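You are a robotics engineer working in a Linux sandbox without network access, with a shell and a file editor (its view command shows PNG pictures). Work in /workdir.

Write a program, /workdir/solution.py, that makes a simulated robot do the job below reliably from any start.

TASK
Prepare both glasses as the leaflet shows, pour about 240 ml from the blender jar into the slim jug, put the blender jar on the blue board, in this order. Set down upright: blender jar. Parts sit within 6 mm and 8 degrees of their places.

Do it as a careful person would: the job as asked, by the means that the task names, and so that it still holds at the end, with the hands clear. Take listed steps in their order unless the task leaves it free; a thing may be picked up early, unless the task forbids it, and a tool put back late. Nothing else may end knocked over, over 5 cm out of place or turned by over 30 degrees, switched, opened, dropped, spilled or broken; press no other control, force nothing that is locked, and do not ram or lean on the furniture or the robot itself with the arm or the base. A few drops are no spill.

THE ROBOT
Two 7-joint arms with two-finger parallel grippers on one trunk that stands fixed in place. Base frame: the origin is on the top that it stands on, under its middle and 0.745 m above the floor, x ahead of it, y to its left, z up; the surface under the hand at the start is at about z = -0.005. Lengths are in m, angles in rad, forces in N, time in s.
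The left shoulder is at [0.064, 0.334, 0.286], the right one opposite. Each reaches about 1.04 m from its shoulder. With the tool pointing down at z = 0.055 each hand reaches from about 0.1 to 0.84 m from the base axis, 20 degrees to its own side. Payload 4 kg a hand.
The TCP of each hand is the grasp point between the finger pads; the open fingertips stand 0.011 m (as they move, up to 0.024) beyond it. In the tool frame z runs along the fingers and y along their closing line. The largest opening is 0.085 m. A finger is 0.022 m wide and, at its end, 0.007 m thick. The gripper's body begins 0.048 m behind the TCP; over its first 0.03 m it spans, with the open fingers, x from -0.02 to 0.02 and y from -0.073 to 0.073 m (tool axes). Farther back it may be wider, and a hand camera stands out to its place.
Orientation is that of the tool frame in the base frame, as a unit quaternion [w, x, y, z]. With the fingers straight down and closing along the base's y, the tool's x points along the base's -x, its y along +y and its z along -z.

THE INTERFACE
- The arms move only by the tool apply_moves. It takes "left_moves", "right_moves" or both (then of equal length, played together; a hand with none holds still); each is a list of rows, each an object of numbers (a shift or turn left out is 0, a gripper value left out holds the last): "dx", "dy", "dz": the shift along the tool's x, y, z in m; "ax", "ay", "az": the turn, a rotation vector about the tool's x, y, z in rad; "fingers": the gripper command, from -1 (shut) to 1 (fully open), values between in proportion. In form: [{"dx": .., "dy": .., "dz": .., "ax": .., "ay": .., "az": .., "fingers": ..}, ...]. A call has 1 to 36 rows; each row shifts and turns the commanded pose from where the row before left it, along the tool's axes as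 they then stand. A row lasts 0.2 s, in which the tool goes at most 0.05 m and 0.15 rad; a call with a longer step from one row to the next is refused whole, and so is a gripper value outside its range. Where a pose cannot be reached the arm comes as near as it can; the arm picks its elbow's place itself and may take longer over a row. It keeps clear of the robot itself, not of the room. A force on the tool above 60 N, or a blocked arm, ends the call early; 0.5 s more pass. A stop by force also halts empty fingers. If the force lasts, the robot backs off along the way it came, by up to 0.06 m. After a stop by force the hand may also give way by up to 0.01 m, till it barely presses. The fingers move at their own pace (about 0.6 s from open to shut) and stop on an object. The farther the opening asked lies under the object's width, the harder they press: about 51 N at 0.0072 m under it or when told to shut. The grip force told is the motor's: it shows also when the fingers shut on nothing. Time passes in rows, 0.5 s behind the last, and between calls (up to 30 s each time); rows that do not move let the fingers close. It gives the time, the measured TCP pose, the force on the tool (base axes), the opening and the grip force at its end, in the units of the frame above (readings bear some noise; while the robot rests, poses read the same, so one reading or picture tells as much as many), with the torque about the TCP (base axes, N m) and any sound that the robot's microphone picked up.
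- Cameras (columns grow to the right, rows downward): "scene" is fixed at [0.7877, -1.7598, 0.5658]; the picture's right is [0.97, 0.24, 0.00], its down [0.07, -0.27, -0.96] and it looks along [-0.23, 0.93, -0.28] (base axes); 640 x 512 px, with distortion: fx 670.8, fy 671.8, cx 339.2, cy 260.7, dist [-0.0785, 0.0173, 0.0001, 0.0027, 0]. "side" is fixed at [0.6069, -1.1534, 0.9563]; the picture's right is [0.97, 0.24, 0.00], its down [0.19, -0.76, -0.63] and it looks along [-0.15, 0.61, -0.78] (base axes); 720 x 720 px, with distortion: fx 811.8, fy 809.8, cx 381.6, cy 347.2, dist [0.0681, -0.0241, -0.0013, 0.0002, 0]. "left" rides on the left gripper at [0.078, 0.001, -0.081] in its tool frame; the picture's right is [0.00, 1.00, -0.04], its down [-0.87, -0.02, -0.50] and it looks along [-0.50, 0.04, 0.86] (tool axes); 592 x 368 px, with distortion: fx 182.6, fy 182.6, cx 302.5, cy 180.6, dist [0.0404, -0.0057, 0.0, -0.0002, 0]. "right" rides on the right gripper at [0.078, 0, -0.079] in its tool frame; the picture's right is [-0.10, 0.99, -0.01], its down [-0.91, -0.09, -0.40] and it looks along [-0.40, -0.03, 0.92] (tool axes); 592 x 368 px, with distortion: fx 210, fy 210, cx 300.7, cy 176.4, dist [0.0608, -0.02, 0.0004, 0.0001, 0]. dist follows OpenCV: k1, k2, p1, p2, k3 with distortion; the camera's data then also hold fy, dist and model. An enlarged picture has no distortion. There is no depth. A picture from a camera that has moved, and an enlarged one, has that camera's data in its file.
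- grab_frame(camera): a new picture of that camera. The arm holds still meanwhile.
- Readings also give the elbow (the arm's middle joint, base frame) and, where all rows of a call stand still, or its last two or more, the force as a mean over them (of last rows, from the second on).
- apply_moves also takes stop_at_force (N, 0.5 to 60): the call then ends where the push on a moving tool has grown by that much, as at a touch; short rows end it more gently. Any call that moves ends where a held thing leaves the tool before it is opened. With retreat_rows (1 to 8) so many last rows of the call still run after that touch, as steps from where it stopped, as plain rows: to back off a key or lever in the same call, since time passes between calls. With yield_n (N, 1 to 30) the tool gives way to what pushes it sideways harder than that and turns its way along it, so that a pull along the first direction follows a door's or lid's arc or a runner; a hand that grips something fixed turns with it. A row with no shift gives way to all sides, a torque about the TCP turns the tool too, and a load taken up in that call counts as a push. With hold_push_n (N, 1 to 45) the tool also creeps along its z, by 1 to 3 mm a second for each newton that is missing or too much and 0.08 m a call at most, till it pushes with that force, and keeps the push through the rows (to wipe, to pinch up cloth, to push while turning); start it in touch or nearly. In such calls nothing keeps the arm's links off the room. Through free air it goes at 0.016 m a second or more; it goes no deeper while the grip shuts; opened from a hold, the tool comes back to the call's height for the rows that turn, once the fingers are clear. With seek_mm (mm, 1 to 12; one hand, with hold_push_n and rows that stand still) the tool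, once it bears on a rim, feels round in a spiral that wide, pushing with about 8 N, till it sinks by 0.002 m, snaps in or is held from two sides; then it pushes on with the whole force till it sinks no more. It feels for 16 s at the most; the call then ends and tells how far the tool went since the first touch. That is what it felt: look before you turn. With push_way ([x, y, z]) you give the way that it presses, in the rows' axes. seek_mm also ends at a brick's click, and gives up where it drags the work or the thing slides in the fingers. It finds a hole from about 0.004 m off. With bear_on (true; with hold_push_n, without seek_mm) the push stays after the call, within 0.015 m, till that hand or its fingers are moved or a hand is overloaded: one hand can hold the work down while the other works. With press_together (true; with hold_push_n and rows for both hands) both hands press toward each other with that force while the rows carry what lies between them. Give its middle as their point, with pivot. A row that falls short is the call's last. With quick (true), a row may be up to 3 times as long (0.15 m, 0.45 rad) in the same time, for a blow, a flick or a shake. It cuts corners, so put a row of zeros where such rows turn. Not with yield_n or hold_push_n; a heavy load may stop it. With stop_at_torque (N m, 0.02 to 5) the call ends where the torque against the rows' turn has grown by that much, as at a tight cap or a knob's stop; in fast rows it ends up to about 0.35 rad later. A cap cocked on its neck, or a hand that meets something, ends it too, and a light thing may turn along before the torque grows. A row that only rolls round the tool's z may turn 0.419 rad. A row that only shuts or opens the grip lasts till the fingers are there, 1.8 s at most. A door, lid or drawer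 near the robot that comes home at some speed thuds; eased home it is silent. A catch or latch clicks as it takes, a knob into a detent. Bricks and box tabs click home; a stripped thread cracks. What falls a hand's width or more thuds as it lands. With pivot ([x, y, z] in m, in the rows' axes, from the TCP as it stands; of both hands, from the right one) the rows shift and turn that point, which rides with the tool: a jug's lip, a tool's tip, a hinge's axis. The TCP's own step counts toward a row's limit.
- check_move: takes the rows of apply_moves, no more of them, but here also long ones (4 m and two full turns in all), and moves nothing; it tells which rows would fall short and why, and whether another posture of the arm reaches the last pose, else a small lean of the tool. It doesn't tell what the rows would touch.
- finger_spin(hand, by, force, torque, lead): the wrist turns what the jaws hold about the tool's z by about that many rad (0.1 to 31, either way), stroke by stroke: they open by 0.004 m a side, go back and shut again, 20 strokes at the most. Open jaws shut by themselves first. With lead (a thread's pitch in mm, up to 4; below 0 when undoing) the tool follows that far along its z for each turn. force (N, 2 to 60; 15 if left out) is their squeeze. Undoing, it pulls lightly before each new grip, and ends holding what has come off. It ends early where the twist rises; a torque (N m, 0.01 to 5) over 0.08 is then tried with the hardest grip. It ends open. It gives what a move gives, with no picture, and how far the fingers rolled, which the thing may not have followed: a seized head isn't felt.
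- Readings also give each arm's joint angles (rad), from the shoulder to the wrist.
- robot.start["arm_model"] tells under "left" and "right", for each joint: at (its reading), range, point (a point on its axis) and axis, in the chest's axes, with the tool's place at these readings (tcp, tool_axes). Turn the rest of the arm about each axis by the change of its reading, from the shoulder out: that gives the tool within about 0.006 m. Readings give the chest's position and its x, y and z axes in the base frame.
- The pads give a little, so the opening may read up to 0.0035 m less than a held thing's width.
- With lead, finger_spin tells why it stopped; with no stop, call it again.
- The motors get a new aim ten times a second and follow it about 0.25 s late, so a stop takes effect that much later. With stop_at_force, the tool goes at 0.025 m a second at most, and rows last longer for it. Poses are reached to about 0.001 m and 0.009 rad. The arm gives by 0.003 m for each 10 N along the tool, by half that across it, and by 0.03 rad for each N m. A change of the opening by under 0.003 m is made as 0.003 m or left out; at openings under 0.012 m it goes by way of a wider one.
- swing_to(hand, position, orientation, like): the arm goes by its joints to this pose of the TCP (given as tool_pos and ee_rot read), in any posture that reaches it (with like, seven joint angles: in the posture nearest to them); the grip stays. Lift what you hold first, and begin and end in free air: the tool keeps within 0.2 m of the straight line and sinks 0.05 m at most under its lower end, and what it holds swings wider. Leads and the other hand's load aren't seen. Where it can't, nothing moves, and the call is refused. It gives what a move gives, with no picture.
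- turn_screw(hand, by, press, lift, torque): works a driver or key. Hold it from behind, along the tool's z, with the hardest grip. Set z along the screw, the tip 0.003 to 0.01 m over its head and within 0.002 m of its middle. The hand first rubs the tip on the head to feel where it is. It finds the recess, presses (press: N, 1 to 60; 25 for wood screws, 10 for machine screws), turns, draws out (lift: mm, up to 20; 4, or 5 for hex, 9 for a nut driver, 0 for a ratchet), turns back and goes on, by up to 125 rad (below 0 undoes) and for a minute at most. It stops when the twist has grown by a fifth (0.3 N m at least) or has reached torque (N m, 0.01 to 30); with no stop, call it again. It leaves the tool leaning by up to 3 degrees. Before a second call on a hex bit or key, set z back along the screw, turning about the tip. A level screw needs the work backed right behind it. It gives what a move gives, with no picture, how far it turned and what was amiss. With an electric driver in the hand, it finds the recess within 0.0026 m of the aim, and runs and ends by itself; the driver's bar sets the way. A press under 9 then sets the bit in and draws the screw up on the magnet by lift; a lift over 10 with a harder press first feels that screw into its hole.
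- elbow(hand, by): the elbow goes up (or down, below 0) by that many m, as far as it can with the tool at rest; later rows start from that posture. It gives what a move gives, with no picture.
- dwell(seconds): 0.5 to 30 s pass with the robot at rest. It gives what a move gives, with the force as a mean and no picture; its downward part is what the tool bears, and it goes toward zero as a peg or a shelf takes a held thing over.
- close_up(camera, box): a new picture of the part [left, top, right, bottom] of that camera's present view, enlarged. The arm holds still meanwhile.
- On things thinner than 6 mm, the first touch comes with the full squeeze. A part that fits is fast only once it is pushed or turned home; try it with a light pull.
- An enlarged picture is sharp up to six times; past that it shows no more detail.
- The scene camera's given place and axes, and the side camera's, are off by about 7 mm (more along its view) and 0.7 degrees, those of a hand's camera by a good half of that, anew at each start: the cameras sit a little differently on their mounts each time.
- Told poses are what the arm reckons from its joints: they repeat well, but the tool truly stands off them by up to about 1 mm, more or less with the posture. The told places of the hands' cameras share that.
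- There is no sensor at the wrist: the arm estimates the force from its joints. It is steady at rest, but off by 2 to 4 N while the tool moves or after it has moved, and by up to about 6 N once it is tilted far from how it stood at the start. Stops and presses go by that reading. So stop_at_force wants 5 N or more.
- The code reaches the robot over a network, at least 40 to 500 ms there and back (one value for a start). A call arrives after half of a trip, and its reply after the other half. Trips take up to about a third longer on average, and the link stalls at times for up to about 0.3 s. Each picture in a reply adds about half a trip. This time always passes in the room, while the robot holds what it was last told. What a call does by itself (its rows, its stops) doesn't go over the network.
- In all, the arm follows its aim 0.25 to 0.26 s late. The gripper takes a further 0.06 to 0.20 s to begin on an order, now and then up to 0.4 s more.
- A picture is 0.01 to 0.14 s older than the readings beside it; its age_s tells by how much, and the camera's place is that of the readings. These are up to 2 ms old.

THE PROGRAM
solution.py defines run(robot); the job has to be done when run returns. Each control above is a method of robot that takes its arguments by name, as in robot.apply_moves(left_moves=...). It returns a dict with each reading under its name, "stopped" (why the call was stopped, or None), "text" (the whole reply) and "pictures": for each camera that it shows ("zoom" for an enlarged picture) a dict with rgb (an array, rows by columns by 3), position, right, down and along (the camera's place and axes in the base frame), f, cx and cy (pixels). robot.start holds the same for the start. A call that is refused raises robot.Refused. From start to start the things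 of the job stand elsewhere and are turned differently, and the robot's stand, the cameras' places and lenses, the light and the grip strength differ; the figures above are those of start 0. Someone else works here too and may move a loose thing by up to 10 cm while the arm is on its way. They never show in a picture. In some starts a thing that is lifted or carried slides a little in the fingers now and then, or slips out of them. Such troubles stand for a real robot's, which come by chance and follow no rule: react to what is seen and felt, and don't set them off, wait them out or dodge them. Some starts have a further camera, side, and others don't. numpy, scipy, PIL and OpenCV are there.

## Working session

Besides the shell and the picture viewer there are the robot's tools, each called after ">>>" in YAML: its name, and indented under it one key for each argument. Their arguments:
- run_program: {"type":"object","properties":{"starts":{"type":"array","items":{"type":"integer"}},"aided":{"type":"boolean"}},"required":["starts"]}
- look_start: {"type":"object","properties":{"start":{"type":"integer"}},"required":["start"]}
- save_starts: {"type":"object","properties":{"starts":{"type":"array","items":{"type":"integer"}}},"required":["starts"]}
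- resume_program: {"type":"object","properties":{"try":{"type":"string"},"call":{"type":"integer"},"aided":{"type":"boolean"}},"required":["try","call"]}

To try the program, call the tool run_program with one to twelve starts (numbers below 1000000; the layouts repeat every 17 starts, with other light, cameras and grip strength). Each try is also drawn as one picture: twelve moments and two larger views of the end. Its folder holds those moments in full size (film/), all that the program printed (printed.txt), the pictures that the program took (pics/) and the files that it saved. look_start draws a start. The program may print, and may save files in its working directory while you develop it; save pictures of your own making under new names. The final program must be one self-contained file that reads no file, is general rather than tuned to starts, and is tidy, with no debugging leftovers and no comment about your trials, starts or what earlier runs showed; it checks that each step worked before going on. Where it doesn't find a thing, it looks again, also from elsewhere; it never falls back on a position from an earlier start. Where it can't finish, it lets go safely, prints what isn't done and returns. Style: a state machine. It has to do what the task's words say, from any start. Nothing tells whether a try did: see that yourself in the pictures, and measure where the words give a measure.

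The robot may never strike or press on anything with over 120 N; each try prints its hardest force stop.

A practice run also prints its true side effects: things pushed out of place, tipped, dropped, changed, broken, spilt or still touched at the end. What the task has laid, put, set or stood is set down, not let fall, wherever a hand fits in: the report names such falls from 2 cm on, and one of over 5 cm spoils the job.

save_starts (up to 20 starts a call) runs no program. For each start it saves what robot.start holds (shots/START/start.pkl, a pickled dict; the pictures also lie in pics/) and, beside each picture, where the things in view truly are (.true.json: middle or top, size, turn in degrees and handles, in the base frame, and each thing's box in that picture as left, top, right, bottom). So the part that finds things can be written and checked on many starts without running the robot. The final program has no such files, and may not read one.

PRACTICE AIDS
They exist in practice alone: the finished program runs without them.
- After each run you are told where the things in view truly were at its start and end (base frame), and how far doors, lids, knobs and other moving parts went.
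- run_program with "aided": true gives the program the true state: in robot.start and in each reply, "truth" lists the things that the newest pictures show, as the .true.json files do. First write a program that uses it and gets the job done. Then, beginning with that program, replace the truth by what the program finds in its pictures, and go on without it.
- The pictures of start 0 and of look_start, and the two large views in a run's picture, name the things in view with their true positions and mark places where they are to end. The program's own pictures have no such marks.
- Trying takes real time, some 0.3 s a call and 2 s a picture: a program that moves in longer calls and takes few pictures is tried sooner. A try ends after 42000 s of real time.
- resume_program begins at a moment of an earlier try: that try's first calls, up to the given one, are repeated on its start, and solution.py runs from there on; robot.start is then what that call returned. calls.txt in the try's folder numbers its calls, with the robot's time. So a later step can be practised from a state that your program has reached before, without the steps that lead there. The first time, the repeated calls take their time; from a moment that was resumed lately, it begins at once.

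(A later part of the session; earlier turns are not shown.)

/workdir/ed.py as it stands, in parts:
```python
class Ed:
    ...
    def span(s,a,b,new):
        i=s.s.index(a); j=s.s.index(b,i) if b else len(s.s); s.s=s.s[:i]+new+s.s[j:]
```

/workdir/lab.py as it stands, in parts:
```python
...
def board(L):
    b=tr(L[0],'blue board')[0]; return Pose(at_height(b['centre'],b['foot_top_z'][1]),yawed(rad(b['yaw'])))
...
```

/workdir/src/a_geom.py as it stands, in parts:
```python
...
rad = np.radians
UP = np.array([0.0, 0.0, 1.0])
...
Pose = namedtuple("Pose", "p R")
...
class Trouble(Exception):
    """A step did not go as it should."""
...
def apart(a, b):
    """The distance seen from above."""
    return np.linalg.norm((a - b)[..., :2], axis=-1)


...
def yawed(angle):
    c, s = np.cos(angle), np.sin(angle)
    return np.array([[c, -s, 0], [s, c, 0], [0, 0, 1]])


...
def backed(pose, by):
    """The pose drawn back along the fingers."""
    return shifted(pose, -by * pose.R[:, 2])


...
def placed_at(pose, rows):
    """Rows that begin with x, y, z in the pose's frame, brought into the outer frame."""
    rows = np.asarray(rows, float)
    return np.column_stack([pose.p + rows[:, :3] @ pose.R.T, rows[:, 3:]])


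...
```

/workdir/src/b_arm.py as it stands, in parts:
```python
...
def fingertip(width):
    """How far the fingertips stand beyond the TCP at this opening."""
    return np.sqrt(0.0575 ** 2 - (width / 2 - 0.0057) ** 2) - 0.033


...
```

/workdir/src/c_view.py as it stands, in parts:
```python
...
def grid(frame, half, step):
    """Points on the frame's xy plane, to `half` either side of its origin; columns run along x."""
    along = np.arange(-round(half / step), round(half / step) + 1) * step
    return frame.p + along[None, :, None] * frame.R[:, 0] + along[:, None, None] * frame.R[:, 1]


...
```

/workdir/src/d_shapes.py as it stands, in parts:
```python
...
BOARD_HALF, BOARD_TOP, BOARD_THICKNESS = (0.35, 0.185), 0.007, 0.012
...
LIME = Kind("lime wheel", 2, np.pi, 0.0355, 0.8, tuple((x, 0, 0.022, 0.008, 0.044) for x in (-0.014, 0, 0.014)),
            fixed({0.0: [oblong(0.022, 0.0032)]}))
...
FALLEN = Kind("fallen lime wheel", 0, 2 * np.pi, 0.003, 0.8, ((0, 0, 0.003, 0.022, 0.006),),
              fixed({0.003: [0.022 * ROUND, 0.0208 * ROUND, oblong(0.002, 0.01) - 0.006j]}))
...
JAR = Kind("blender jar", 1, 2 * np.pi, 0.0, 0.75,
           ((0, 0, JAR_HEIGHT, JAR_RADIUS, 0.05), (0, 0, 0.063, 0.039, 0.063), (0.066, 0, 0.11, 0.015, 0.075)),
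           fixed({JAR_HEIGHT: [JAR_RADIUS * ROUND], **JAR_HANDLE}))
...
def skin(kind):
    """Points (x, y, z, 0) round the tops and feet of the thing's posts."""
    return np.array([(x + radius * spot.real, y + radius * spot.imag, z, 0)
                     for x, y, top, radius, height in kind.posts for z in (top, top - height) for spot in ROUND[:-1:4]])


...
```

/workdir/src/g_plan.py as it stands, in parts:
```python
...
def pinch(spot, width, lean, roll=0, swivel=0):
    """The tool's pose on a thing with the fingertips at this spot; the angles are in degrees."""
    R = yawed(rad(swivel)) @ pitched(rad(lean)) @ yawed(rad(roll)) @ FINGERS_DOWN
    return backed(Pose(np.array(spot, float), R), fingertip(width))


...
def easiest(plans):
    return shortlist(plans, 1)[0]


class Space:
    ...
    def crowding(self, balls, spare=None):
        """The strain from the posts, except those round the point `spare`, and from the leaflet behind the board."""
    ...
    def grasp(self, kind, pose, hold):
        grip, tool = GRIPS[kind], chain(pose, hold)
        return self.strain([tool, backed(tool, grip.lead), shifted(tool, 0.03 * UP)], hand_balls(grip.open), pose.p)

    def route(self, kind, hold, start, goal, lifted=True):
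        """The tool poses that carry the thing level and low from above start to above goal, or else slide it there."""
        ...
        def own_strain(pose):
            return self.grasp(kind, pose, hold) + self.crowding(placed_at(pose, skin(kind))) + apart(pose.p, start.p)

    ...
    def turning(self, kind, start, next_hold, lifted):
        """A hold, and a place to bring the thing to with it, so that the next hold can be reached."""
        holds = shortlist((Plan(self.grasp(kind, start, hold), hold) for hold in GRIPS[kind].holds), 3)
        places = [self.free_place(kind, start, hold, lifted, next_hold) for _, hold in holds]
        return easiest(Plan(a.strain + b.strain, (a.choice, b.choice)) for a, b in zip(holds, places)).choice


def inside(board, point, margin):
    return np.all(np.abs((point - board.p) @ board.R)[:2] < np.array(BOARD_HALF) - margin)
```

```bash
cd /workdir && cat src/c_view.py src/d_shapes.py src/e_find.py src/f_juice.py
```

```text
# ---------------------------------------------------------------- pictures

class View:
    """One picture with its camera. `hidden` are balls (x, y, z, radius) in the camera's frame that block it."""

    def __init__(self, picture, mount=STILL, hidden=()):
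        self.rgb = np.ascontiguousarray(picture["rgb"], np.uint8)
        axes = np.column_stack([picture[axis] for axis in ("right", "down", "along")])
        self.told = Pose(np.array(picture["position"], float), axes)
        self.pose = chain(self.told, mount)
        self.focal = np.array([picture["f"], picture.get("fy", picture["f"])], float)
        self.centre = np.array([picture["cx"], picture["cy"]], float)
        self.dist = np.array(picture.get("dist", np.zeros(5)), float)
        rows, columns = self.rgb.shape[:2]
        rays = self.rays(np.dstack(np.meshgrid(np.arange(2, columns, 4), np.arange(2, rows, 4))))
        clear = np.ones(rays.shape[:2], np.float32)
        for ball in hidden:
            distance = np.linalg.norm(ball[:3])
            clear[rays @ ball[:3] > np.sqrt(distance ** 2 - ball[3] ** 2)] = 0
        self.clear = cv2.resize(clear, (columns, rows))

    def rays(self, pixels):
        """Unit sight lines in the camera's frame."""
        flat = (np.reshape(pixels, (-1, 1, 2)) - self.centre) / self.focal
        flat = cv2.undistortPoints(flat, np.eye(3), self.dist)[:, 0]
        return unit(np.column_stack([flat, np.ones(len(flat))])).reshape(*np.shape(pixels)[:-1], 3)

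    def project(self, points):
        local = (points - self.pose.p) @ self.pose.R
        depth = np.maximum(local[..., 2], np.hypot(local[..., 0], local[..., 1]) / 2)
        x, y = local[..., 0] / depth, local[..., 1] / depth
        k1, k2, p1, p2 = self.dist[:4]
        r2 = x * x + y * y
        gain = 1 + r2 * (k1 + k2 * r2) + 2 * (p1 * y + p2 * x) + 9 * (r2 > 3)
        return np.stack([x * gain + p2 * r2, y * gain + p1 * r2], axis=-1) * self.focal + self.centre

    def sample(self, points, blur=0.0):
        """The colours at a grid of points, and whether each is in sight."""
        at = self.project(points).astype(np.float32)
        rgb = self.rgb.astype(np.float32)
        if blur > 0.5:
            rgb = cv2.GaussianBlur(rgb, (0, 0), blur)
        return (cv2.remap(rgb, at, None, cv2.INTER_LINEAR, borderMode=cv2.BORDER_REPLICATE),
                cv2.remap(self.clear, at, None, cv2.INTER_LINEAR))

    def greens(self):
        """The same view, white where it shows the green of a lime's peel and black elsewhere."""
        r, g, b = np.moveaxis(cv2.GaussianBlur(self.rgb.astype(np.float32), (0, 0), 0.7), 2, 0)
        green = np.clip(((g - b) / (g + 12) - 0.3) / 0.2, 0, 1) * np.clip((g / (r + 1) - 0.85) / 0.15, 0, 1)
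        view = copy(self)
        view.rgb = np.dstack([255 * green] * 3)
        return view


def grid(frame, half, step):
    """Points on the frame's xy plane, to `half` either side of its origin; columns run along x."""
    along = np.arange(-round(half / step), round(half / step) + 1) * step
    return frame.p + along[None, :, None] * frame.R[:, 0] + along[:, None, None] * frame.R[:, 1]


def camera_mount(views, board):
    """How the hand camera truly sits against its told place: the fit that makes sight lines to the same spots meet."""
    sift = cv2.SIFT_create(contrastThreshold=0.015, enable_precise_upscale=True)
    step = 0.0015
    plane = grid(board, 0.6, step)
    spots = []
    for view in views:
        rgb, clear = view.sample(plane)
        keys, looks = sift.detectAndCompute(rgb.astype(np.uint8), cv2.erode(np.uint8(clear > 0.99), np.ones((9, 9))))
        if len(keys) > 10:
            places = plane[0, 0] + cv2.KeyPoint_convert(keys) * step @ board.R.T[:2]
            spots.append((view, unit((places - view.pose.p) @ view.pose.R), looks))
    pairs = []
    for (a, rays_a, looks_a), (b, rays_b, looks_b) in combinations(spots, 2):
        same = [m for m, rival in cv2.BFMatcher().knnMatch(looks_a, looks_b, k=2) if m.distance < 0.8 * rival.distance]
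        pairs.append((a.told, b.told, rays_a[[m.queryIdx for m in same]], rays_b[[m.trainIdx for m in same]]))

    def mount(x):
        return Pose(x[:3] * 0.003, turn(x[3:] * 0.006))

    def misses(x):
        found = []
        for a, b, rays_a, rays_b in pairs:
            a, b = chain(a, mount(x)), chain(b, mount(x))
            normal_a, normal_b = np.cross(a.p - b.p, rays_a @ a.R.T), np.cross(a.p - b.p, rays_b @ b.R.T)
            found.append(np.sum(normal_a * (rays_b @ b.R.T), 1) / np.sqrt(np.sum(normal_a ** 2 + normal_b ** 2, 1)))
        return np.concatenate(found) / 0.0015

    x = np.zeros(6)
    for limit in (20, 3):
        good = np.abs(misses(x)) < limit
        x = least_squares(lambda x: np.r_[misses(x)[good], x / 2], x, loss="cauchy").x
    if good.sum() < 40:
        raise Trouble("too little is seen to check the hand camera's mount")
    return mount(x)


def edges(views, frame, half, step):
    """The edges that the views agree on, if they lie in the frame's xy plane.

    Each cell holds a vector at twice the angle of the edge's normal, whatever the contrast or its sign.
    """
    points = grid(frame, half, step)
    total, sight = np.zeros((*points.shape[:2], 2), np.float32), np.zeros(points.shape[:2], np.float32)
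    for view in views:
        rgb, clear = view.sample(points, 0.5 * step * view.focal[0] / np.linalg.norm(frame.p - view.pose.p))
        shade = cv2.GaussianBlur(np.log(rgb + 20), (0, 0), 0.6)
        gx, gy = cv2.Scharr(shade, -1, 1, 0) / 32, cv2.Scharr(shade, -1, 0, 1) / 32
        around = cv2.GaussianBlur((gx * gx + gy * gy).mean(2), (0, 0), 2.0)
        clear = cv2.erode(clear, np.ones((5, 5)))
        total += np.dstack([(gx * gx - gy * gy).mean(2), 2 * (gx * gy).mean(2)]) * (clear / (around + 1e-4))[..., None]
        sight += clear
    return total / np.maximum(sight, max(1, len(views) / 3))[..., None]


def stencil(lines, cells, step):
    """Polylines (complex x + iy) drawn the way `edges` would show them."""
    drawn = np.zeros((2 * cells + 1, 2 * cells + 1), complex)
    for line in lines:
        run = np.r_[0, np.cumsum(np.abs(np.diff(line)))]
        points = np.interp(np.arange(0, run[-1], step / 3), run, line) / step
        spots = np.round(points[1:] + cells * (1 + 1j))
        np.add.at(drawn, (spots.imag.astype(int), spots.real.astype(int)), -np.exp(2j * np.angle(np.diff(points))))
    return np.dstack([drawn.real, drawn.imag]).astype(np.float32)


def scan(shape, views, guess, reach, step, turns=(0.0,), count=1):
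    """The poses near the guess, shifted and turned in its xy plane, where the shape's outlines fit best.

    A shape maps the eye's place (in the thing's frame) to its outlines: {height: polylines}.
    """
    eye = (np.mean([view.pose.p for view in views], 0) - guess.p) @ guess.R
    cells = int(max(np.abs(line).max() for lines in shape(eye).values() for line in lines) / step * 1.15) + 2
    span = round(reach / step)
    fields = {z: edges(views, shifted(guess, z * guess.R[:, 2]), (cells + span) * step, step) for z in shape(eye)}
    scores = []
    for angle in turns:
        drawn = {z: stencil([line * np.exp(1j * angle) for line in lines], cells, step)
                 for z, lines in shape(eye @ yawed(angle)).items()}
        score = sum(cv2.matchTemplate(fields[z], drawn[z], cv2.TM_CCORR) for z in drawn)
        length = sum(np.linalg.norm(lines, axis=2).sum() for lines in drawn.values())
        scores.append(cv2.GaussianBlur(score, (0, 0), 0.6) / length)
    scores, places = np.array(scores), grid(guess, span * step, step)
    found = []
    for _ in range(count):
        best, row, column = np.unravel_index(scores.argmax(), scores.shape)
        away, askew = np.linalg.norm(places - places[row, column], axis=2), wrap(np.array(turns) - turns[best])
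        crest = np.maximum(scores[:, away < 4 * step] - 0.85 * scores.max(), 1e-12) * (np.abs(askew) < 0.3)[:, None]
        place = np.average(places[away < 4 * step], 0, crest.sum(0))
        angle = turns[best] + np.average(askew, 0, crest.sum(1))
        found.append(Match(Pose(place, guess.R @ yawed(angle)), scores.max()))
        scores[:, away < 0.03] = 0
    return found


# ---------------------------------------------------------------- the things

ROUND = np.exp(1j * np.linspace(0, 2 * np.pi, 73))
BOARD_HALF, BOARD_TOP, BOARD_THICKNESS = (0.35, 0.185), 0.007, 0.012
SEATS, SEAT_TOP, SAUCER_FLOOR, GLASS_HEIGHT = (-0.062, 0.062), 0.012, 0.004, 0.079
JAR_RADIUS, JAR_HEIGHT, JUG_RADIUS, JUG_HEIGHT = 0.045, 0.113, 0.034, 0.136
ICE_RIDGES = [np.array(ridge) / 1000 for ridge in (
    (-3.6 + 14.2j, -2.1 + 10.6j, 1.9 + 8.7j, 6.6 + 8.7j), (2.8 + 1.9j, 7.5 + 0.9j, 11.9 - 1.7j, 14.7 - 4.9j),
    (1.9 - 1.3j, 0.6 - 6j, -0.4 - 9.8j, -0.6 - 13.2j), (-10.8 + 7.9j, -4.7 + 7.4j, -1.3 + 5.3j, 2.3j),
    (5.8 - 7j, 6.6 - 9.8j, 9.4 - 11.5j))]
ICE_SKIN = np.array([way / np.linalg.norm(way, 7) * (0.0179, 0.0165, 0.0148)
                     for way in product(np.linspace(-1, 1, 9), repeat=3) if max(map(abs, way)) == 1])


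def oblong(x, y):
    return np.array([x + 1j * y, -x + 1j * y, -x - 1j * y, x - 1j * y, x + 1j * y])


def bar(inner, outer, half):
    """A handle's top bar from above: two sides and a round end."""
    return np.r_[inner - 1j * half, outer - half - 1j * half * ROUND[:37:4], inner + 1j * half]


def fixed(outlines):
    return lambda eye: outlines


def ice_cube(eye):
    """A rounded cube's outline as the eye sees it, and the ridges on its top that tell which way round it lies."""
    shadow = (ICE_SKIN + (ICE_SKIN - eye) * ICE_SKIN[:, 2:] / (eye[2] - ICE_SKIN[:, 2:]))[:, :2]
    hull = cv2.convexHull(np.float32(shadow * 1000))[:, 0] @ [0.001, 0.001j]
    return {0.0: [np.r_[hull, hull[0]]], 0.014: ICE_RIDGES}


# count: how many there are; period: the turn after which it looks the same (0: round); rest: the height of its
# origin where it waits; sure: the score that proves it; posts: upright cylinders (x, y, top, radius, height) round it.
Kind = namedtuple("Kind", "name count period rest sure posts shape")
STAND = Kind("stand", 1, np.pi, 0.0, 0.65, tuple((x, 0, SEAT_TOP, 0.07, SEAT_TOP) for x in SEATS),
             fixed({0.0115: [oblong(0.122, 0.062)] + [0.041 * ROUND + x for x in SEATS]}))
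SAUCER = Kind("saucer", 2, 0, 0.0, 0.6, ((0, 0, 0.018, 0.05, 0.018),),
              fixed({0.016: [0.05 * ROUND, 0.0463 * ROUND], 0.004: [0.0393 * ROUND]}))
GLASS = Kind("glass", 2, 0, 0.0, 0.75, ((0, 0, GLASS_HEIGHT, 0.037, GLASS_HEIGHT),),
             fixed({0.078: [0.0358 * ROUND, 0.0346 * ROUND], 0.003: [0.035 * ROUND]}))
DISH = Kind("ice dish", 1, np.pi, 0.0, 0.9, tuple((x, 0, 0.012, 0.042, 0.012) for x in (-0.029, 0.029)),
            fixed({0.011: [0.0695 * ROUND.real + 0.0425j * ROUND.imag]}))
ICE = Kind("ice cube", 2, 2 * np.pi, 0.019, 0.58, ((0, 0, 0.015, 0.02, 0.03),), ice_cube)
LIME = Kind("lime wheel", 2, np.pi, 0.0355, 0.8, tuple((x, 0, 0.022, 0.008, 0.044) for x in (-0.014, 0, 0.014)),
            fixed({0.0: [oblong(0.022, 0.0032)]}))
# A lime wheel that has fallen on its face, with its cut toward -y.
FALLEN = Kind("fallen lime wheel", 0, 2 * np.pi, 0.003, 0.8, ((0, 0, 0.003, 0.022, 0.006),),
              fixed({0.003: [0.022 * ROUND, 0.0208 * ROUND, oblong(0.002, 0.01) - 0.006j]}))
JAR_HANDLE, JUG_HANDLE = {0.104: [bar(0.046, 0.08, 0.0063)]}, {0.118: [bar(0.036, 0.071, 0.006)]}
JUG_MOUTH = {0.135: [0.0335 * ROUND], 0.123: [0.031 * ROUND], 0.108: [0.0315 * ROUND]}
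JAR = Kind("blender jar", 1, 2 * np.pi, 0.0, 0.75,
           ((0, 0, JAR_HEIGHT, JAR_RADIUS, 0.05), (0, 0, 0.063, 0.039, 0.063), (0.066, 0, 0.11, 0.015, 0.075)),
           fixed({JAR_HEIGHT: [JAR_RADIUS * ROUND], **JAR_HANDLE}))
JUG = Kind("slim jug", 1, 2 * np.pi, 0.0, 0.55, ((0, 0, JUG_HEIGHT, 0.036, JUG_HEIGHT), (0.058, 0, 0.125, 0.015, 0.09)),
           fixed({**JUG_MOUTH, **JUG_HANDLE}))
HANDLES = {JAR: fixed(JAR_HANDLE), JUG: fixed(JUG_HANDLE)}


def on_stand(kind, side):
    """Where the leaflet puts this part, in the stand's frame (y away from the reader)."""
    foot = np.array([SEATS[side], 0, SEAT_TOP + SAUCER_FLOOR])
    if kind is LIME:
        angle = rad((150, 30)[side])
        return Pose(foot + 0.035 * toward(angle) + (GLASS_HEIGHT - 0.0045) * UP, yawed(angle))
    return Pose(foot + {SAUCER: -SAUCER_FLOOR, GLASS: 0.0, ICE: 0.019}[kind] * UP, np.eye(3))


def skin(kind):
    """Points (x, y, z, 0) round the tops and feet of the thing's posts."""
    return np.array([(x + radius * spot.real, y + radius * spot.imag, z, 0)
                     for x, y, top, radius, height in kind.posts for z in (top, top - height) for spot in ROUND[:-1:4]])


def look_alike_turns(kind):
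    return np.arange(0, 2 * np.pi - 0.01, kind.period or rad(15))


def telling_turns(kind, step):
    return np.arange(0, max(kind.period - 0.01, 0.01), step)


# ---------------------------------------------------------------- finding them

def blue_board(views):
    """Roughly where the board lies: the oblong that covers the most blue. Its y points away from the first view."""
    frame, step = Pose(np.array([0.4, 0.0, BOARD_TOP]), np.eye(3)), 0.008
    plane = grid(frame, 1.4, step)
    blue = np.zeros(plane.shape[:2], np.float32)
    for view in views:
        rgb, clear = view.sample(plane)
        tint = np.log((rgb[..., 2] + 15) / (rgb[..., 0] + 15))
        blue = np.maximum(blue, clear * np.clip((tint - np.median(tint[clear > 0.5]) - 0.2) / 0.2, 0, 1))
    fits = []
    for angle in rad(np.arange(0, 180, 2)):
        local = grid(STILL, 0.42, step) @ yawed(angle)
        cover = cv2.filter2D(blue, -1, np.float32((np.abs(local[..., :2]) < BOARD_HALF).all(2)))
        fits.append(Match(Pose(plane.reshape(-1, 3)[cover.argmax()], yawed(angle)), cover.max() * step ** 2))
    board, area = max(fits, key=lambda fit: fit.score)
    if area < np.prod(BOARD_HALF):
        raise Trouble("the blue board is not in sight")
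    return board if board.R[:, 1] @ (board.p - views[0].pose.p) > 0 else Pose(board.p, board.R @ yawed(np.pi))


def sweep(score, values):
    """The middle of the peak that the score has over these values, and the peak's height."""
    scores = np.array([score(value) for value in values])
    near = np.abs(np.arange(len(values)) - scores.argmax()) < 4
    return np.average(values, weights=near * np.maximum(scores - 0.8 * scores.max(), 1e-12)), scores.max()


def green_spots(views, frame, count):
    """Where in the frame's xy plane the views agree that there is something lime green."""
    plane = grid(frame, 0.45, 0.002)
    samples = (view.greens().sample(plane) for view in views)
    green = cv2.GaussianBlur(sum(rgb[..., 0] * clear for rgb, clear in samples), (0, 0), 5)
    found = []
    for _ in range(count):
        found.append(Match(Pose(plane.reshape(-1, 3)[green.argmax()], frame.R), green.max()))
        green[apart(plane, found[-1].pose.p) < 0.04] = 0
    return found


def fit(kind, view, guess, reach):
    """The best match for the thing near the guess, however it is turned, in a close picture."""
    views = [view.greens() if kind is LIME else view]
    rough = scan(kind.shape, views, guess, reach, 0.001, telling_turns(kind, rad(5)))[0].pose
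    if kind in HANDLES:
        rough = scan(HANDLES[kind], views, rough, 0, 0.001, telling_turns(kind, rad(1.25)))[0].pose
    turns = rad(np.arange(-6, 7)) if kind.period else [0.0]
    return max((scan(kind.shape, views, spun(rough, quarter * np.pi / 2), 0.003, 0.0005, turns)[0]
                for quarter in range(4 if kind is ICE else 1)), key=lambda match: match.score)


class Eye:
    """The camera on the right hand."""

    def __init__(self, robot, arm):
        self.robot, self.arm = robot, arm
        self.lens = View(robot.start["pictures"]["right"])
        self.place = chain(inverse(arm.pose), self.lens.told)
        self.mount = STILL

    def stance(self, point, swivel, tilt):
        """The tool pose that has the camera at this point."""
        R = yawed(self.arm.home_heading(point) + rad(swivel)) @ FINGERS_DOWN @ pitched(rad(tilt))
        return Pose(point - R @ self.place.p, R)

    def picture(self, points=None, mask_fingers=True):
        """A new picture: all that the camera sees, or enlarged round these points."""
        if points is None:
            picture = self.robot.grab_frame(camera="right")["pictures"]["right"]
        else:
            self.lens.pose = chain(self.arm.pose, self.place)
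            pixels, size = self.lens.project(points), np.array(self.lens.rgb.shape[1::-1])
            first = np.clip(pixels.min(0), 0, size - 40)
            box = [int(v) for v in (*first, *np.clip(pixels.max(0), first + 40, size))]
            picture = self.robot.close_up(camera="right", box=box)["pictures"]["zoom"]
        balls = hand_balls(self.arm.width) + (0, 0, 0, 0.004)
        return View(picture, self.mount, placed_at(inverse(self.place), balls[(balls[:, 2] > -0.085) & mask_fingers]))

    def picture_of(self, kind, pose, margin=0.02):
        points = placed_at(pose, skin(kind))[:, :3]
        return self.picture(np.vstack([points + margin * way for way in toward(rad(np.arange(0, 360, 45)))]))


# ---------------------------------------------------------------- the juice

WANTED_ML, CLOSE_ENOUGH_ML = 240, 20
Bore = namedtuple("Bore", "floor top radius flare")
BORES = {JAR: Bore(0.022, JAR_HEIGHT, 0.0416, 0.083), JUG: Bore(0.004, 0.112, 0.029, 0.0)}
# side: the jar's bearing from the jug; skew: how far its handle is turned from there. While it is still upright,
# these two are greater by orbit and twist, and it keeps `back` from the jug's middle and `rise` higher up.
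Pour = namedtuple("Pour", "jug side skew orbit twist back rise", defaults=(0.0, 0.0, 0.075, 0.0))


def bore_radius(bore, z):
    return bore.radius - bore.flare * (bore.top - z)


def millilitres(bore, level, tilt=0.0):
    """What the vessel holds when the juice stands at this level on the wall toward which it is tilted."""
    z = np.linspace(bore.floor, bore.top, 400)
    radius = bore_radius(bore, z)
    chord = np.clip(((level - z) / max(np.tan(tilt), 1e-3) - bore_radius(bore, level)) / radius, -1, 1)
    return 1e6 * (bore.top - bore.floor) * np.mean(radius ** 2 * (np.arccos(-chord) + chord * np.sqrt(1 - chord ** 2)))


def brim_tilt(ml):
    """The tilt at which this much juice just reaches the jar's lip."""
    tilts = rad(np.arange(88, 0, -1))
    return np.interp(ml, [millilitres(BORES[JAR], JAR_HEIGHT, tilt) for tilt in tilts], tilts)


def juice_level(bore, sights):
    """The height at which the juice's edge fits all (view, vessel's pose) pairs, and how well it fits."""
    def score(z):
        edge = fixed({0.0: [bore_radius(bore, z) * np.exp(1j * np.linspace(-1, 1, 25))]})
        planes = [(view, Pose(pose.p + z * UP, yawed(bearing(pose.p - view.pose.p)))) for view, pose in sights]
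        return np.mean([scan(edge, [view], plane, 0, 0.0006)[0].score for view, plane in planes])

    return sweep(score, np.arange(bore.floor, bore.top - 0.008, 0.0008))


def jar_in_hand(view, guess, level):
    """Where the held jar is, which may have sagged from the upright guess.

    Its rim, the juice's level edge and the handle's corner tell. The search is over the rim's x, y, z and the sag.
    """
    mouth, bore = shifted(guess, JAR_HEIGHT * UP), BORES[JAR]
    eye, ring = (view.pose.p - mouth.p) @ mouth.R, ROUND[::2]
    corner = 0.072 + 0.006 * np.exp(1j * np.linspace(-0.7, 0.7, 5))
    tries = np.array([[-0.002, 0.0, -0.008, rad(6)]])
    for step, spans, counts in ((0.0008, (0.01, 0.003, 0.012, rad(10)), (31, 10, 25, 11)),
                                (0.0006, (0.0008, 0.0003, 0.0008, rad(1.5)), (5, 3, 5, 5)),
                                (0.0005, (0.0004, 0.0002, 0.0004, rad(0.7)), (5, 3, 5, 5))):
        offsets = spans * np.array(list(product(*(np.linspace(-1, 1, count) for count in counts))))
        tries = (tries[:, None] + offsets).reshape(-1, 4)
        x, y, z, sag = tries.T[:, :, None]
        shore = level - bore_radius(bore, level) * np.tan(sag) * ring.real
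        field, scores = edges([view], mouth, 0.09, step), 0
        sharp = (cv2.GaussianBlur(field, (0, 0), 0.8) - cv2.GaussianBlur(field, (0, 0), 2.0)) @ [1, 1j]
        for weight, spot, height in ((0.5, 0.0446 * ring, 0.0), (0.15, corner, -0.01),
                                     (0.35, bore_radius(bore, shore) * ring, shore - JAR_HEIGHT)):
            tipped = x + 1j * z + (spot.real + 1j * height) * np.exp(1j * sag)
            seen = (tipped.real + 1j * (spot.imag + y) - complex(*eye[:2])) * eye[2] / (eye[2] - tipped.imag)
            cell = (seen + complex(*eye[:2])) / step + len(field) // 2 * (1 + 1j)
            found, along = map_coordinates(sharp, [cell.imag, cell.real], order=1), np.gradient(cell, axis=1)
            scores = scores - weight * np.mean((found * np.conj(along) / along).real, 1)
        tries = tries[np.argsort(-scores)[:60]]
    best = tries.mean(0)
    R = guess.R @ pitched(-best[3])
    return Match(Pose(mouth.p + mouth.R @ best[:3] - JAR_HEIGHT * R[:, 2], R), scores.max())


def jug_shows(view, jug, jar):
    """Whether the jug's mouth shows at its place, as far as that is in the picture and not behind the held jar."""
    eye, mouth = view.pose.p, jar.p + JAR_HEIGHT * jar.R[:, 2]
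    rim = jug.p + JUG_HEIGHT * UP + JUG_RADIUS * toward(np.angle(ROUND))
    free = apart(eye + (rim - eye) * (mouth - eye)[2] / (rim - eye)[:, 2:], mouth) > JAR_RADIUS + 0.002
    share = np.mean(view.sample(rim[None])[1] * free)
    return scan(fixed(JUG_MOUTH), [view], jug, 0.004, 0.001)[0].score > 0.45 * (share - 0.1)


def pouring(pour, tilt):
    """The jar's pose at this tilt: its lip comes over the jug's middle, with its wall just clear of the jug's rim."""
    early, high = np.interp(tilt, rad([0, 16]), [1, 0]), np.interp(tilt, rad([8, 26]), [1, 0])
    back = np.interp(tilt, rad([0, 16, 20, 28, 45, 70]), [pour.back, 0.017, 0.01, 0.0, 0.003, 0.006])
    side, wall = pour.side + early * pour.orbit, tilt + BORES[JAR].flare
    above = max(0.012 if tilt > rad(20) else 0.062, (JUG_RADIUS - 0.003 + 0.007 / np.cos(wall) - back) / np.tan(wall))
    R = yawed(side) @ pitched(-tilt)
    lip = pour.jug.p + (JUG_HEIGHT + above + high * pour.rise) * UP + back * toward(side)
    return Pose(lip - R @ (-JAR_RADIUS, 0, JAR_HEIGHT), R @ yawed(pour.skew + early * pour.twist))


def pour_tilts(have_ml, pour_ml):
    """One tilt for each row. A thin stream clings to the jar and a thick one is wider than the jug,
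    so the stream starts briskly, keeps an even flow and is cut off briskly."""
    first, last = brim_tilt(have_ml), brim_tilt(have_ml - pour_ml) + rad(5.5)
    steady = [brim_tilt(ml) + rad(8.5) for ml in np.arange(have_ml, have_ml - pour_ml, -11)]
    return np.r_[first + rad([-6, 1.5]), [tilt for tilt in steady if tilt < last], last - rad([0, 0, 8, 16, 20])]
```

```bash
cd /workdir && cat src/x_spy.py src/y_again.py src/y_lime.py t34.py score.py ends.py lab.py
```

```text
import pickle as _pickle, time as _time
np.set_printoptions(suppress=True,precision=4,linewidth=200)
class Spy:
    """dev wrapper: logs truth with each picture and reports unexplained moves"""
    def __init__(s,robot):
        s.r=robot; s.start=robot.start; s.Refused=robot.Refused; s.log=[]; s.miss=[]; s.tag=''; s.T=[]; s.t=0; s.p=np.zeros(3); s.n=0; s.last=robot.start; s.job=None; s.note(robot.start)
    def note(s,r):
        if 'time' in r: s.t=r['time']; s.p=np.array(r.get('right_tool_pos',s.p)); s.last=r if 'right_tool_pos' in r else s.last
        new=[t for t in r.get('truth',[]) if 'size' in t]
        for name in set(t['name'] for t in new):
            A=[t for t in s.T if t['name']==name]; B=[t for t in new if t['name']==name]
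            pairs=sorted((np.linalg.norm(np.subtract(a['centre'],b['centre'])),i,j) for i,a in enumerate(A) for j,b in enumerate(B))
            ua=set();ub=set()
            for d,i,j in pairs:
                if i in ua or j in ub or (d>0.01 and ('sweet' in name or len(A)<len(B))): continue
                ua.add(i);ub.add(j)
                if d>0.008 and np.linalg.norm(s.p-B[j]['centre'])>0.11: print('!!MOVED',s.n,s.t,name,A[i]['centre'],A[i]['yaw'],'->',B[j]['centre'],B[j]['yaw'],B[j]['tilt'],'hand',s.p)
                A[i].update(B[j])
            s.T+=[dict(b) for j,b in enumerate(B) if j not in ub]
    def __getattr__(s,name):
        def call(**kw):
            r=getattr(s.r,name)(**kw); s.n+=1; s.note(r)
            if r['stopped'] and 'as much as was asked' not in r['stopped']: print('!!STOP',s.n,s.t,r['stopped'][:110])
            for l in r['text'].split('\n'):
                if 'sound' in l or 'heard' in l or 'thud' in l: print('!!SOUND',s.n,s.t,l)
            if r['pictures']: s.log.append(dict(tag=s.tag,n=s.n,kw=kw,truth=[dict(t) for t in s.T],pos=s.last['right_tool_pos'],rot=s.last['right_ee_rot'],width=s.last['right_gripper_width'],joints=s.last['right_joint angles'],mount=tuple(s.job.eye.mount),guess=getattr(s.job,'_guess',None),hold=s.job.load and tuple(s.job.load.hold)))
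            return r
        return call
    def pose(s,kind,p):
        nm={'stand':'teak','glass':'juice glass','ice dish':'dish','fallen lime wheel':'lime'}.get(kind.name,kind.name)
        t=min([t for t in s.T if nm in t['name']],key=lambda t:np.linalg.norm(t['centre']-p),default=None)
        if t is None: return None
        a=rad(t['yaw']); c=np.array(t['centre'])-{'blender jar':0.0205,'slim jug':0.0195}.get(t['name'],0)*toward(a)
        return Pose(c-(0 if kind.rest else t['size'][2]/2)*UP,yawed(a)),t['tilt']
    def err(s,kind,pose):
        q=s.pose(kind,pose.p)
        if q is None: return ''
        return 'true%s y%.0f t%s'%(((q[0].p-pose.p)@pose.R*1000).round(1),np.degrees(wrap(bearing((pose.R.T@q[0].R)[:,0]),kind.period or 1e-6)),q[1])
    def dump(s): np.save('miss.npy',s.miss); _pickle.dump(s.log,open('log.pkl','wb'))

def _hook(owner,name,before=None,after=None):
    get=(lambda:owner[name]) if isinstance(owner,dict) else (lambda:getattr(owner,name)); f=get()
    def g(*a,**k):
        if before: before(*a,**k)
        r=f(*a,**k)
        if after: after(r,*a,**k)
        return r
    g.__name__=name
    owner.__setitem__(name,g) if isinstance(owner,dict) else setattr(owner,name,g)
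def _hn(h): return 'b%.0f s%.0f f%d'%(np.degrees(np.arccos(-h.R[2,2]))*np.sign(-h.R[0,2]),np.degrees(wrap(bearing(h.R[:,1])-np.pi/2,np.pi)),h.R[1,1]<0)
MOST_TROUBLES=4
def run(robot):
    spy=Spy(robot); globals().get('prepare',id)(spy); job=spy.job=Job(spy); P=lambda *a:print('  ',spy.n,*a)
    for nm in ('survey','touch','fetch','place','rock','gauge','take_jar','turn_jar','lift_jar','aim_jar','pour','park','recover','give_up','withdraw'):
        if hasattr(Job,nm): _hook(Job,nm,lambda j,nm=nm:(setattr(spy,'tag',nm),print(nm.upper(),spy.n,'t%.0f'%spy.t,j.steps[0][0].name+str(j.steps[0][1]) if j.steps else '')))
    _hook(Job,'inspect',lambda j:setattr(spy,'tag','inspect'))
    _hook(Eye,'picture_of',lambda e,kind,pose,*a,**k:setattr(job,'_guess',(kind.name,*pose)),lambda *a,**k:setattr(job,'_guess',None))
    _hook(globals(),'fit',after=lambda r,kind,view,guess,reach:P('fit',kind.name,'%.2f'%r.score,((r.pose.p-guess.p)@guess.R*1000).round(1)[:2],'%.0f'%np.degrees(wrap(bearing((guess.R.T@r.pose.R)[:,0]),kind.period or 1e-6)),spy.err(kind,r.pose)))
    _hook(globals(),'juice_level',after=lambda r,b,*a:P('level',np.array(r),'%.0f ml'%millilitres(b,r[0])))
    _hook(globals(),'jar_in_hand',after=lambda r,v,g,l:P('inhand %.2f sag %.1f'%(r.score,np.degrees(np.arcsin(r.pose.R[2,0]))),((r.pose.p-g.p)@g.R*1000).round(1),[(t['tilt'],((t['centre']-r.pose.p-r.pose.R@[0.0205,0,0.057])@g.R*1000).round(1)) for t in spy.T if 'blender' in t['name']]))
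    _hook(globals(),'scan',after=lambda r,sh,v,g,*a:sh(UP) is JUG_MOUTH and P('mouth %.2f'%r[0].score,((r[0].pose.p-g.p)*1000).round(1)))
    _hook(globals(),'pour_tilts',after=lambda r,*a:P('tilts',np.round(a),np.degrees(r).round(1)))
    _hook(Space,'pour',after=lambda r,s,j:P('side %.0f'%np.degrees(wrap(r.side-bearing(s.board.R[:,0]))),np.degrees(r[2:5]).round(),r[5:],'strain %.2f'%s.holding_jar([pouring(r,t) for t in rad([0,4,8,12,16,20,30,45,60,78])],j.p)))
    _hook(Bench,'raise_board',after=lambda r,b,by:P('z0 %.4f by %.4f'%(b.board.p[2],by),[t['foot_top_z'][1] for t in spy.T if 'board' in t['name']]))
    _hook(Bench,'survey',after=lambda r,b:P('survey',*['%s:%.0f'%(k.name,1000*apart(spy.pose(k,p.p)[0].p,p.p)) for k,p in b.things() if spy.pose(k,p.p)]))
    def held(tag):
        def f(r,j,*a,**k):
            if j.load: P(tag,_hn(j.load.hold),'w',j.arm.width,j.arm.squeeze,'F',j.arm.force,spy.err(j.load.kind,chain(j.arm.pose,inverse(j.load.hold))),'j3 %.1f'%spy.last['right_joint angles'][2])
        return f
    for nm in ('grasp','carry','lower','slot_in','pour'): _hook(Job,nm,after=held(nm))
    _hook(Arm,'feel',after=lambda r,a,*x,**k:r>0.0005 and P('short %.1f'%(r*1000)))
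    _hook(Arm,'settle',lambda a:spy.miss.append([spy.n,*(a.pose.p-a.aim.p)*1000,*np.degrees(turn_vector(a.pose.R@a.aim.R.T))]))
    _hook(Space,'transfer',after=lambda r,*a:P('strain %.2f'%r.strain))
    if 'tweak' in globals(): tweak(spy,job)
    try: job.run()
    finally:
        if spy.T and job.bench and job.bench.stand:
            st=spy.pose(STAND,job.bench.stand.p)[0]
            for k in (SAUCER,GLASS,ICE,LIME): print('END',k.name,*[spy.err(k,chain(st,on_stand(k,i))) for i in (0,1)])
        print('END',[(t['name'][-3:],t['tilt'],t['centre'][2]) for t in spy.T if t['name'] in ('blender jar','slim jug')])
        print('FIN',spy.n,spy.t,_time.process_time()); spy.dump(); print(' '*2600)

def prepare(spy):
    r=spy.r; spy.start=dict(r.dwell(seconds=0.5),arm_model={'right':dict(point=[[0.06, -0.33, -0.1283], [0.0575, -0.3348, 0.0], [0.0404, -0.3329, 0.2098], [0.0293, -0.3199, 0.4196], [0.2075, -0.4079, 0.4826], [0.2967, -0.4553, 0.5147], [0.2968, -0.4551, 0.3472]],tcp=np.array([0.2969, -0.455, 0.2052]))},pictures={c:r.grab_frame(camera=c)['pictures'][c] for c in ('scene','right')})
def again(spy,job,done,placed=None,stop=True):
    """go on after a survey with `done` steps behind"""
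    P=set(job.steps[:placed or done]); del job.steps[:done]
    init=Bench.__init__
    def init2(b,*a): init(b,*a); b.placed=P
    Bench.__init__=init2
    def make_room(j): j.arm.move(shifted(j.arm.aim,max(0,0.22-j.arm.aim.p[2])*UP)); return j.survey
    def touch(j):
        j.bench.raise_board([t['foot_top_z'][1] for t in spy.T if 'board' in t['name']][0]-0.0005-j.bench.board.p[2]); j.bench.locate(STAND); j.height_known=True; return j.inspect
    Job.make_room=make_room; Job.touch=touch
    if stop: Job.gauge=lambda j:j.report

def tweak(spy,job):
    again(spy,job,6)
    for nm in ('take_fallen','right_fallen'): _hook(Job,nm,lambda j,nm=nm:print(nm.upper(),spy.n))
    _hook(Job,'grasp',after=lambda r,j,k,*a:k is FALLEN and print([t for t in spy.T if 'lime' in t['name']]))
    _hook(Job,'slot_in',after=lambda r,j,*a:(print([t for t in spy.T if 'lime' in t['name']]),side_zoom(spy,j.goal.p,0.07)))
    _hook(Job,'release',after=lambda r,j,*a:print([(t['centre'],t['tilt']) for t in spy.T if 'lime' in t['name']]))
def side_zoom(spy,p,half,cam='scene'):
    v=View(spy.start['pictures'][cam]); c=v.project(np.array(p)); r=half*v.focal[0]/np.linalg.norm(p-v.pose.p); h,w=v.rgb.shape[:2]
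    spy.close_up(camera=cam,box=[int(max(c[0]-r*1.25,0)),int(max(c[1]-r,0)),int(min(c[0]+r*1.25,w)),int(min(c[1]+r,h))])
from lab import *
np.set_printoptions(suppress=True,precision=2,linewidth=200)
class R: start=pickle.load(open('shots/1/start.pkl','rb'))
arm=Arm(R)
L=entries('runs/032_start103'); e=[e for e in L if e['n']==113][0]; bd=board([e])
st=true_pose(e,STAND,bd.p)
things=[(STAND,st)]+[(k,true_pose(e,k,bd.p)) for k in (JAR,JUG,DISH)]+[(k,chain(st,on_stand(k,i))) for k in (SAUCER,GLASS) for i in (0,1)]+[(LIME,chain(st,on_stand(LIME,0)))]
sp=Space(arm,bd,things)
if __name__=='__main__':
  for lean in (57,50):
    H=pinch((0,-0.0075,0.0067),0.044,lean,swivel=90)
    print('lean',lean)
    for y in np.arange(0.125,-0.13,-0.05):
        row=[]
        for x in np.arange(-0.275,0.28,0.05):
            p=bd.p+bd.R@[x,y,0.003]
            s=[sp.grasp(FALLEN,Pose(p,bd.R@yawed(a)),H) for a in rad(np.arange(0,360,20))]
            row.append('%5.2f/%3d'%(min(min(s),99),np.argmin(s)*20))
        print(*row)
    for i in (0,1):
        sp2=Space(arm,bd,things[:-1] if i==0 else things)
        print('goal',i,[round(sp2.grasp(FALLEN,chain(spun(chain(st,on_stand(LIME,i)),a),STOOD_UP),H),2) for a in (0,np.pi)])
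  lime=Pose(np.array([0.359,-0.444,0.005]),yawed(rad(-62))); print('lime at',(lime.p-bd.p)@bd.R)
  print([round(sp.grasp(FALLEN,lime,h),2) for h in GRIPS[FALLEN].holds])
  t=time.time(); h,pl=sp.turning(FALLEN,lime,RIGHTING_HOLD,True); print((pl.p-bd.p)@bd.R,np.degrees(bearing(pl.R[:,0])),sp.grasp(FALLEN,pl,RIGHTING_HOLD),sp.grasp(FALLEN,pl,h),sp.route(FALLEN,h,lime,pl).strain,time.time()-t)
  for p in sp.route(FALLEN,h,lime,pl).choice: print(p.p,round(sp.crowding(placed_at(p,hand_balls(0.044))),2),end=';')
  print()
  # survey scan
  S=[e for e in L if e['kw']=={'camera':'right'}][1:]
  for k in range(0,len(S),8):
    V=[mkview(e,Pose(*L[-1]['mount'])) for e in S[k:k+8]]; t=time.time()
    tp=[t_ for t_ in S[k+7]['truth'] if 'lime' in t_['name'] and t_['tilt']>45][0]['centre']
    for z in (0.003,-0.009):
      M=scan(FALLEN.shape,V,shifted(bd,z*UP),0.42,0.002,telling_turns(FALLEN,rad(15)),4)
      print([(round(float(m.score),2),int(apart(m.pose.p,np.array(tp))*1000)) for m in M],end=' ')
    print(round(time.time()-t,1))
import sys,re,numpy as np
for r in sys.argv[1:]:
    T=open(r+'/printed.txt').read(); L=T.split('\n'); o=[]
    for l in L:
        if l.startswith('END') and 'true' in l:
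            M=re.findall(r'true\[([^\]]*)\] y(\S+) t(\d+)',l); V=[np.array(m[0].split(),float) for m in M]
            o.append('%s %.1f/%d/%d'%(l[4:7],max(np.linalg.norm(v) for v in V),max(abs(int(m[1])) for m in M),max(int(m[2]) for m in M)))
        elif l.startswith('END'): o.append(l[4:].replace("'",'').replace(' ',''))
    print('==',r[5:],' '.join(o),'rocks',T.count('\nROCK'),'places',T.count('\nPLACE'),[l for l in L if l.startswith('FIN')][0][:14] if 'FIN' in T else 'CRASH')
    for l in [l for l in L if re.match(r'(!!MOVED|!!SOUND|Not|Done|Trace|[a-z_]+: |[A-Za-z]+Error)',l)][:8]: print('    ',l[:130])
"""judge pasted 'truly, at the end' lines from stdin"""
import sys,re,numpy as np
for l in sys.stdin:
    if 'middle' not in l: continue
    T=[(n.strip(),np.array(eval(p)),float(a)) for n,p,a in re.findall(r'([a-z ]+) middle (\[[^\]]*\]), turned (\S+) deg',l)]
    g=lambda n:[t for t in T if n in t[0]]
    _,s,a=g('teak')[0]; z=lambda p:complex(*(p-s)[:2])*np.exp(-1j*np.radians(a)); o=[]
    for n,r,per,h in (('saucer',0,0,13),('juice glass',0,0,47.5),('ice cube',0,360,27),('lime',0.035,180,82)):
        for _,p,y in sorted(g(n),key=lambda t:z(t[1]).real):
            k=z(p).real>0; ang=(150,30)[k] if r else 0
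            d=z(p)-(-0.062,0.062)[k]-r*np.exp(1j*np.radians(ang))
            o.append('%s %.1f'%(n[-5:] if r==0 else n,np.hypot(abs(d)*1000,(p-s)[2]*1000-h))+('/%d'%abs((y-a-ang+per/2)%per-per/2) if per else ''))
    print(l[:8],*o,'jar %.3f jug %.3f'%(g('blender')[0][1][2]-s[2],g('slim')[0][1][2]-s[2]))
import glob,pickle,time,sys
for f in sorted(glob.glob('/workdir/src/[a-w]_*.py')): exec(compile(open(f).read(),f,'exec'))
from dv import load,save
def tool(e):
    w,x,y,z=e['rot']; return Pose(np.array(e['pos']),Rotation.from_quat([x,y,z,w]).as_matrix())
def entries(run):
    L=pickle.load(open(run+'/log.pkl','rb')); F=[f for f in sorted(glob.glob(run+'/pics/*.png')) if '/000_' not in f]
    for e,f in zip(L,F): e['file']=f
    return L[:len(F)]
def mkview(e,mount=STILL):
    d=load(e['file']); cam=chain(inverse(Pose(d['position'],np.c_[d['right'],d['down'],d['along']])),tool(e))
    b=hand_balls(e['width']); b=b[b[:,2]>-0.085]
    return View(d,mount,np.c_[b[:,:3]@cam.R.T+cam.p,b[:,3]+0.004])
def tr(e,name): return sorted([t for t in e['truth'] if name in t['name']],key=lambda t:t['centre'][0])
def board(L):
    b=tr(L[0],'blue board')[0]; return Pose(at_height(b['centre'],b['foot_top_z'][1]),yawed(rad(b['yaw'])))
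RUNS=sorted(glob.glob('runs/012_*')+glob.glob('runs/018_*'))
def mounted(run):
    import os
    f='tmp/'+run.split('/')[1]+'.mount'; L=entries(run)
    if not os.path.exists(f): pickle.dump(tuple(camera_mount([mkview(e) for e in L if e['tag']=='survey'][:6],board(L))),open(f,'wb'))
    return L,Pose(*pickle.load(open(f,'rb')))
def sheet(f,ims,cols):
    h=max(i.shape[0] for i in ims); w=max(i.shape[1] for i in ims); W=np.zeros((h*-(-len(ims)//cols),w*cols,3),np.uint8)
    for k,i in enumerate(ims): W[k//cols*h:k//cols*h+i.shape[0],k%cols*w:k%cols*w+i.shape[1]]=np.clip(i if i.ndim==3 else i[...,None],0,255)
    save(f,W)
def tpose(t,z0=None):
    a=rad(t['yaw']); c=np.array(t['centre'])-{'blender jar':0.0205,'slim jug':0.0195}.get(t['name'],0)*toward(a)
    return Pose(c if z0 is None else at_height(c,z0),yawed(a))
def target(e,v,name):
    T=tr(e,name); h,w=v.rgb.shape[:2]
    return min(T,key=lambda t:np.linalg.norm(v.project(np.array(t['centre']))-[w/2,h/2]))

KN={k.name:k for k in (STAND,SAUCER,GLASS,DISH,ICE,LIME,JAR,JUG)}
TN={'stand':'teak','glass':'juice glass','ice dish':'dish'}
def true_pose(e,kind,p):
    t=min(tr(e,TN.get(kind.name,kind.name)),key=lambda t:np.linalg.norm(t['centre']-p)); q=tpose(t)
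    return shifted(q,-(0 if kind.rest else t['size'][2]/2)*UP)
```

```bash
cd /workdir && cat ed.py && cat > /tmp/e1.py <<'EOF'
from ed import Ed
with Ed('g_plan') as e:
    e('''    return backed(Pose(np.array(spot, float), R), fingertip(width))

''','''    return backed(Pose(np.array(spot, float), R), fingertip(width))


def edge_pinch(lean, roll, swivel):
    """On the edges of a lime wheel that lies flat, with the fingertips' lower corners just above the board."""
    spot = yawed(rad(swivel)) @ (-0.0075 * np.sign(lean), 0, 0.011 * np.sin(rad(lean)) - 0.0025)
    return pinch(spot, 0.044, lean, roll, swivel)

''')
    e('''# On a fallen lime wheel's edges, leaning so far back that the hand clears the glass once the wheel is stood up.
RIGHTING_HOLD = pinch((0, -0.0075, 0.0067), 0.044, 57, swivel=90)
''','''# Leaning so far back that the hand clears the glass once the lime wheel is stood up.
RIGHTING_HOLD = edge_pinch(57, 0, 90)
''')
    e('''[pinch((0, 0, -0.002), 0.044, 0, roll, swivel) for roll in (0, 180) for swivel in range(-60, 61, 15)]''',
      '''[edge_pinch(*angles) for angles in product((0, 20, 35), (0, 180), range(0, 360, 90))]''')
    e.span('''        def own_strain(pose):''','''    def turning(''','''        def strain(pose):
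            leaving = self.grasp(kind, pose, hold) + self.crowding(placed_at(pose, skin(kind)))
            return leaving + apart(pose.p, start.p) + (2 * self.grasp(kind, pose, next_hold) if next_hold else 0)

        spots = [spot + kind.rest * UP for spot in grid(self.board, BOARD_HALF[0], 0.025).reshape(-1, 3)
                 if inside(self.board, spot, 0.06) and min(apart(self.posts[:, :3], spot) - self.posts[:, 3]) > 0.055]
        if not spots:
            raise Trouble(f"there is no free place for the {kind.name} on the board")
        spots = sorted(spots, key=lambda spot: apart(spot, start.p))[:25 if kind is JAR else None]
        poses = [Pose(spot, yawed(angle)) for spot in spots for angle in rad(np.arange(0, 360, 20))]
        return easiest(Plan(plan.strain + self.route(kind, hold, start, plan.choice, lifted).strain, plan.choice)
                       for plan in shortlist((Plan(strain(pose), pose) for pose in poses), 12))

''')
with Ed('h_bench') as e:
    e("if kind in (LIME, FALLEN):","if kind is LIME:")
EOF
echo
```

```text
class Ed:
    def __init__(s,p): s.p='/workdir/src/'+p; s.s=open(s.p).read()
    def __enter__(s): return s
    def __exit__(s,t,*a):
        if t is None: open(s.p,'w').write(s.s)
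    def __call__(s,a,b,cnt=1):
        assert s.s.count(a)==cnt,(a,s.s.count(a)); s.s=s.s.replace(a,b)
    def span(s,a,b,new):
        i=s.s.index(a); j=s.s.index(b,i) if b else len(s.s); s.s=s.s[:i]+new+s.s[j:]
```

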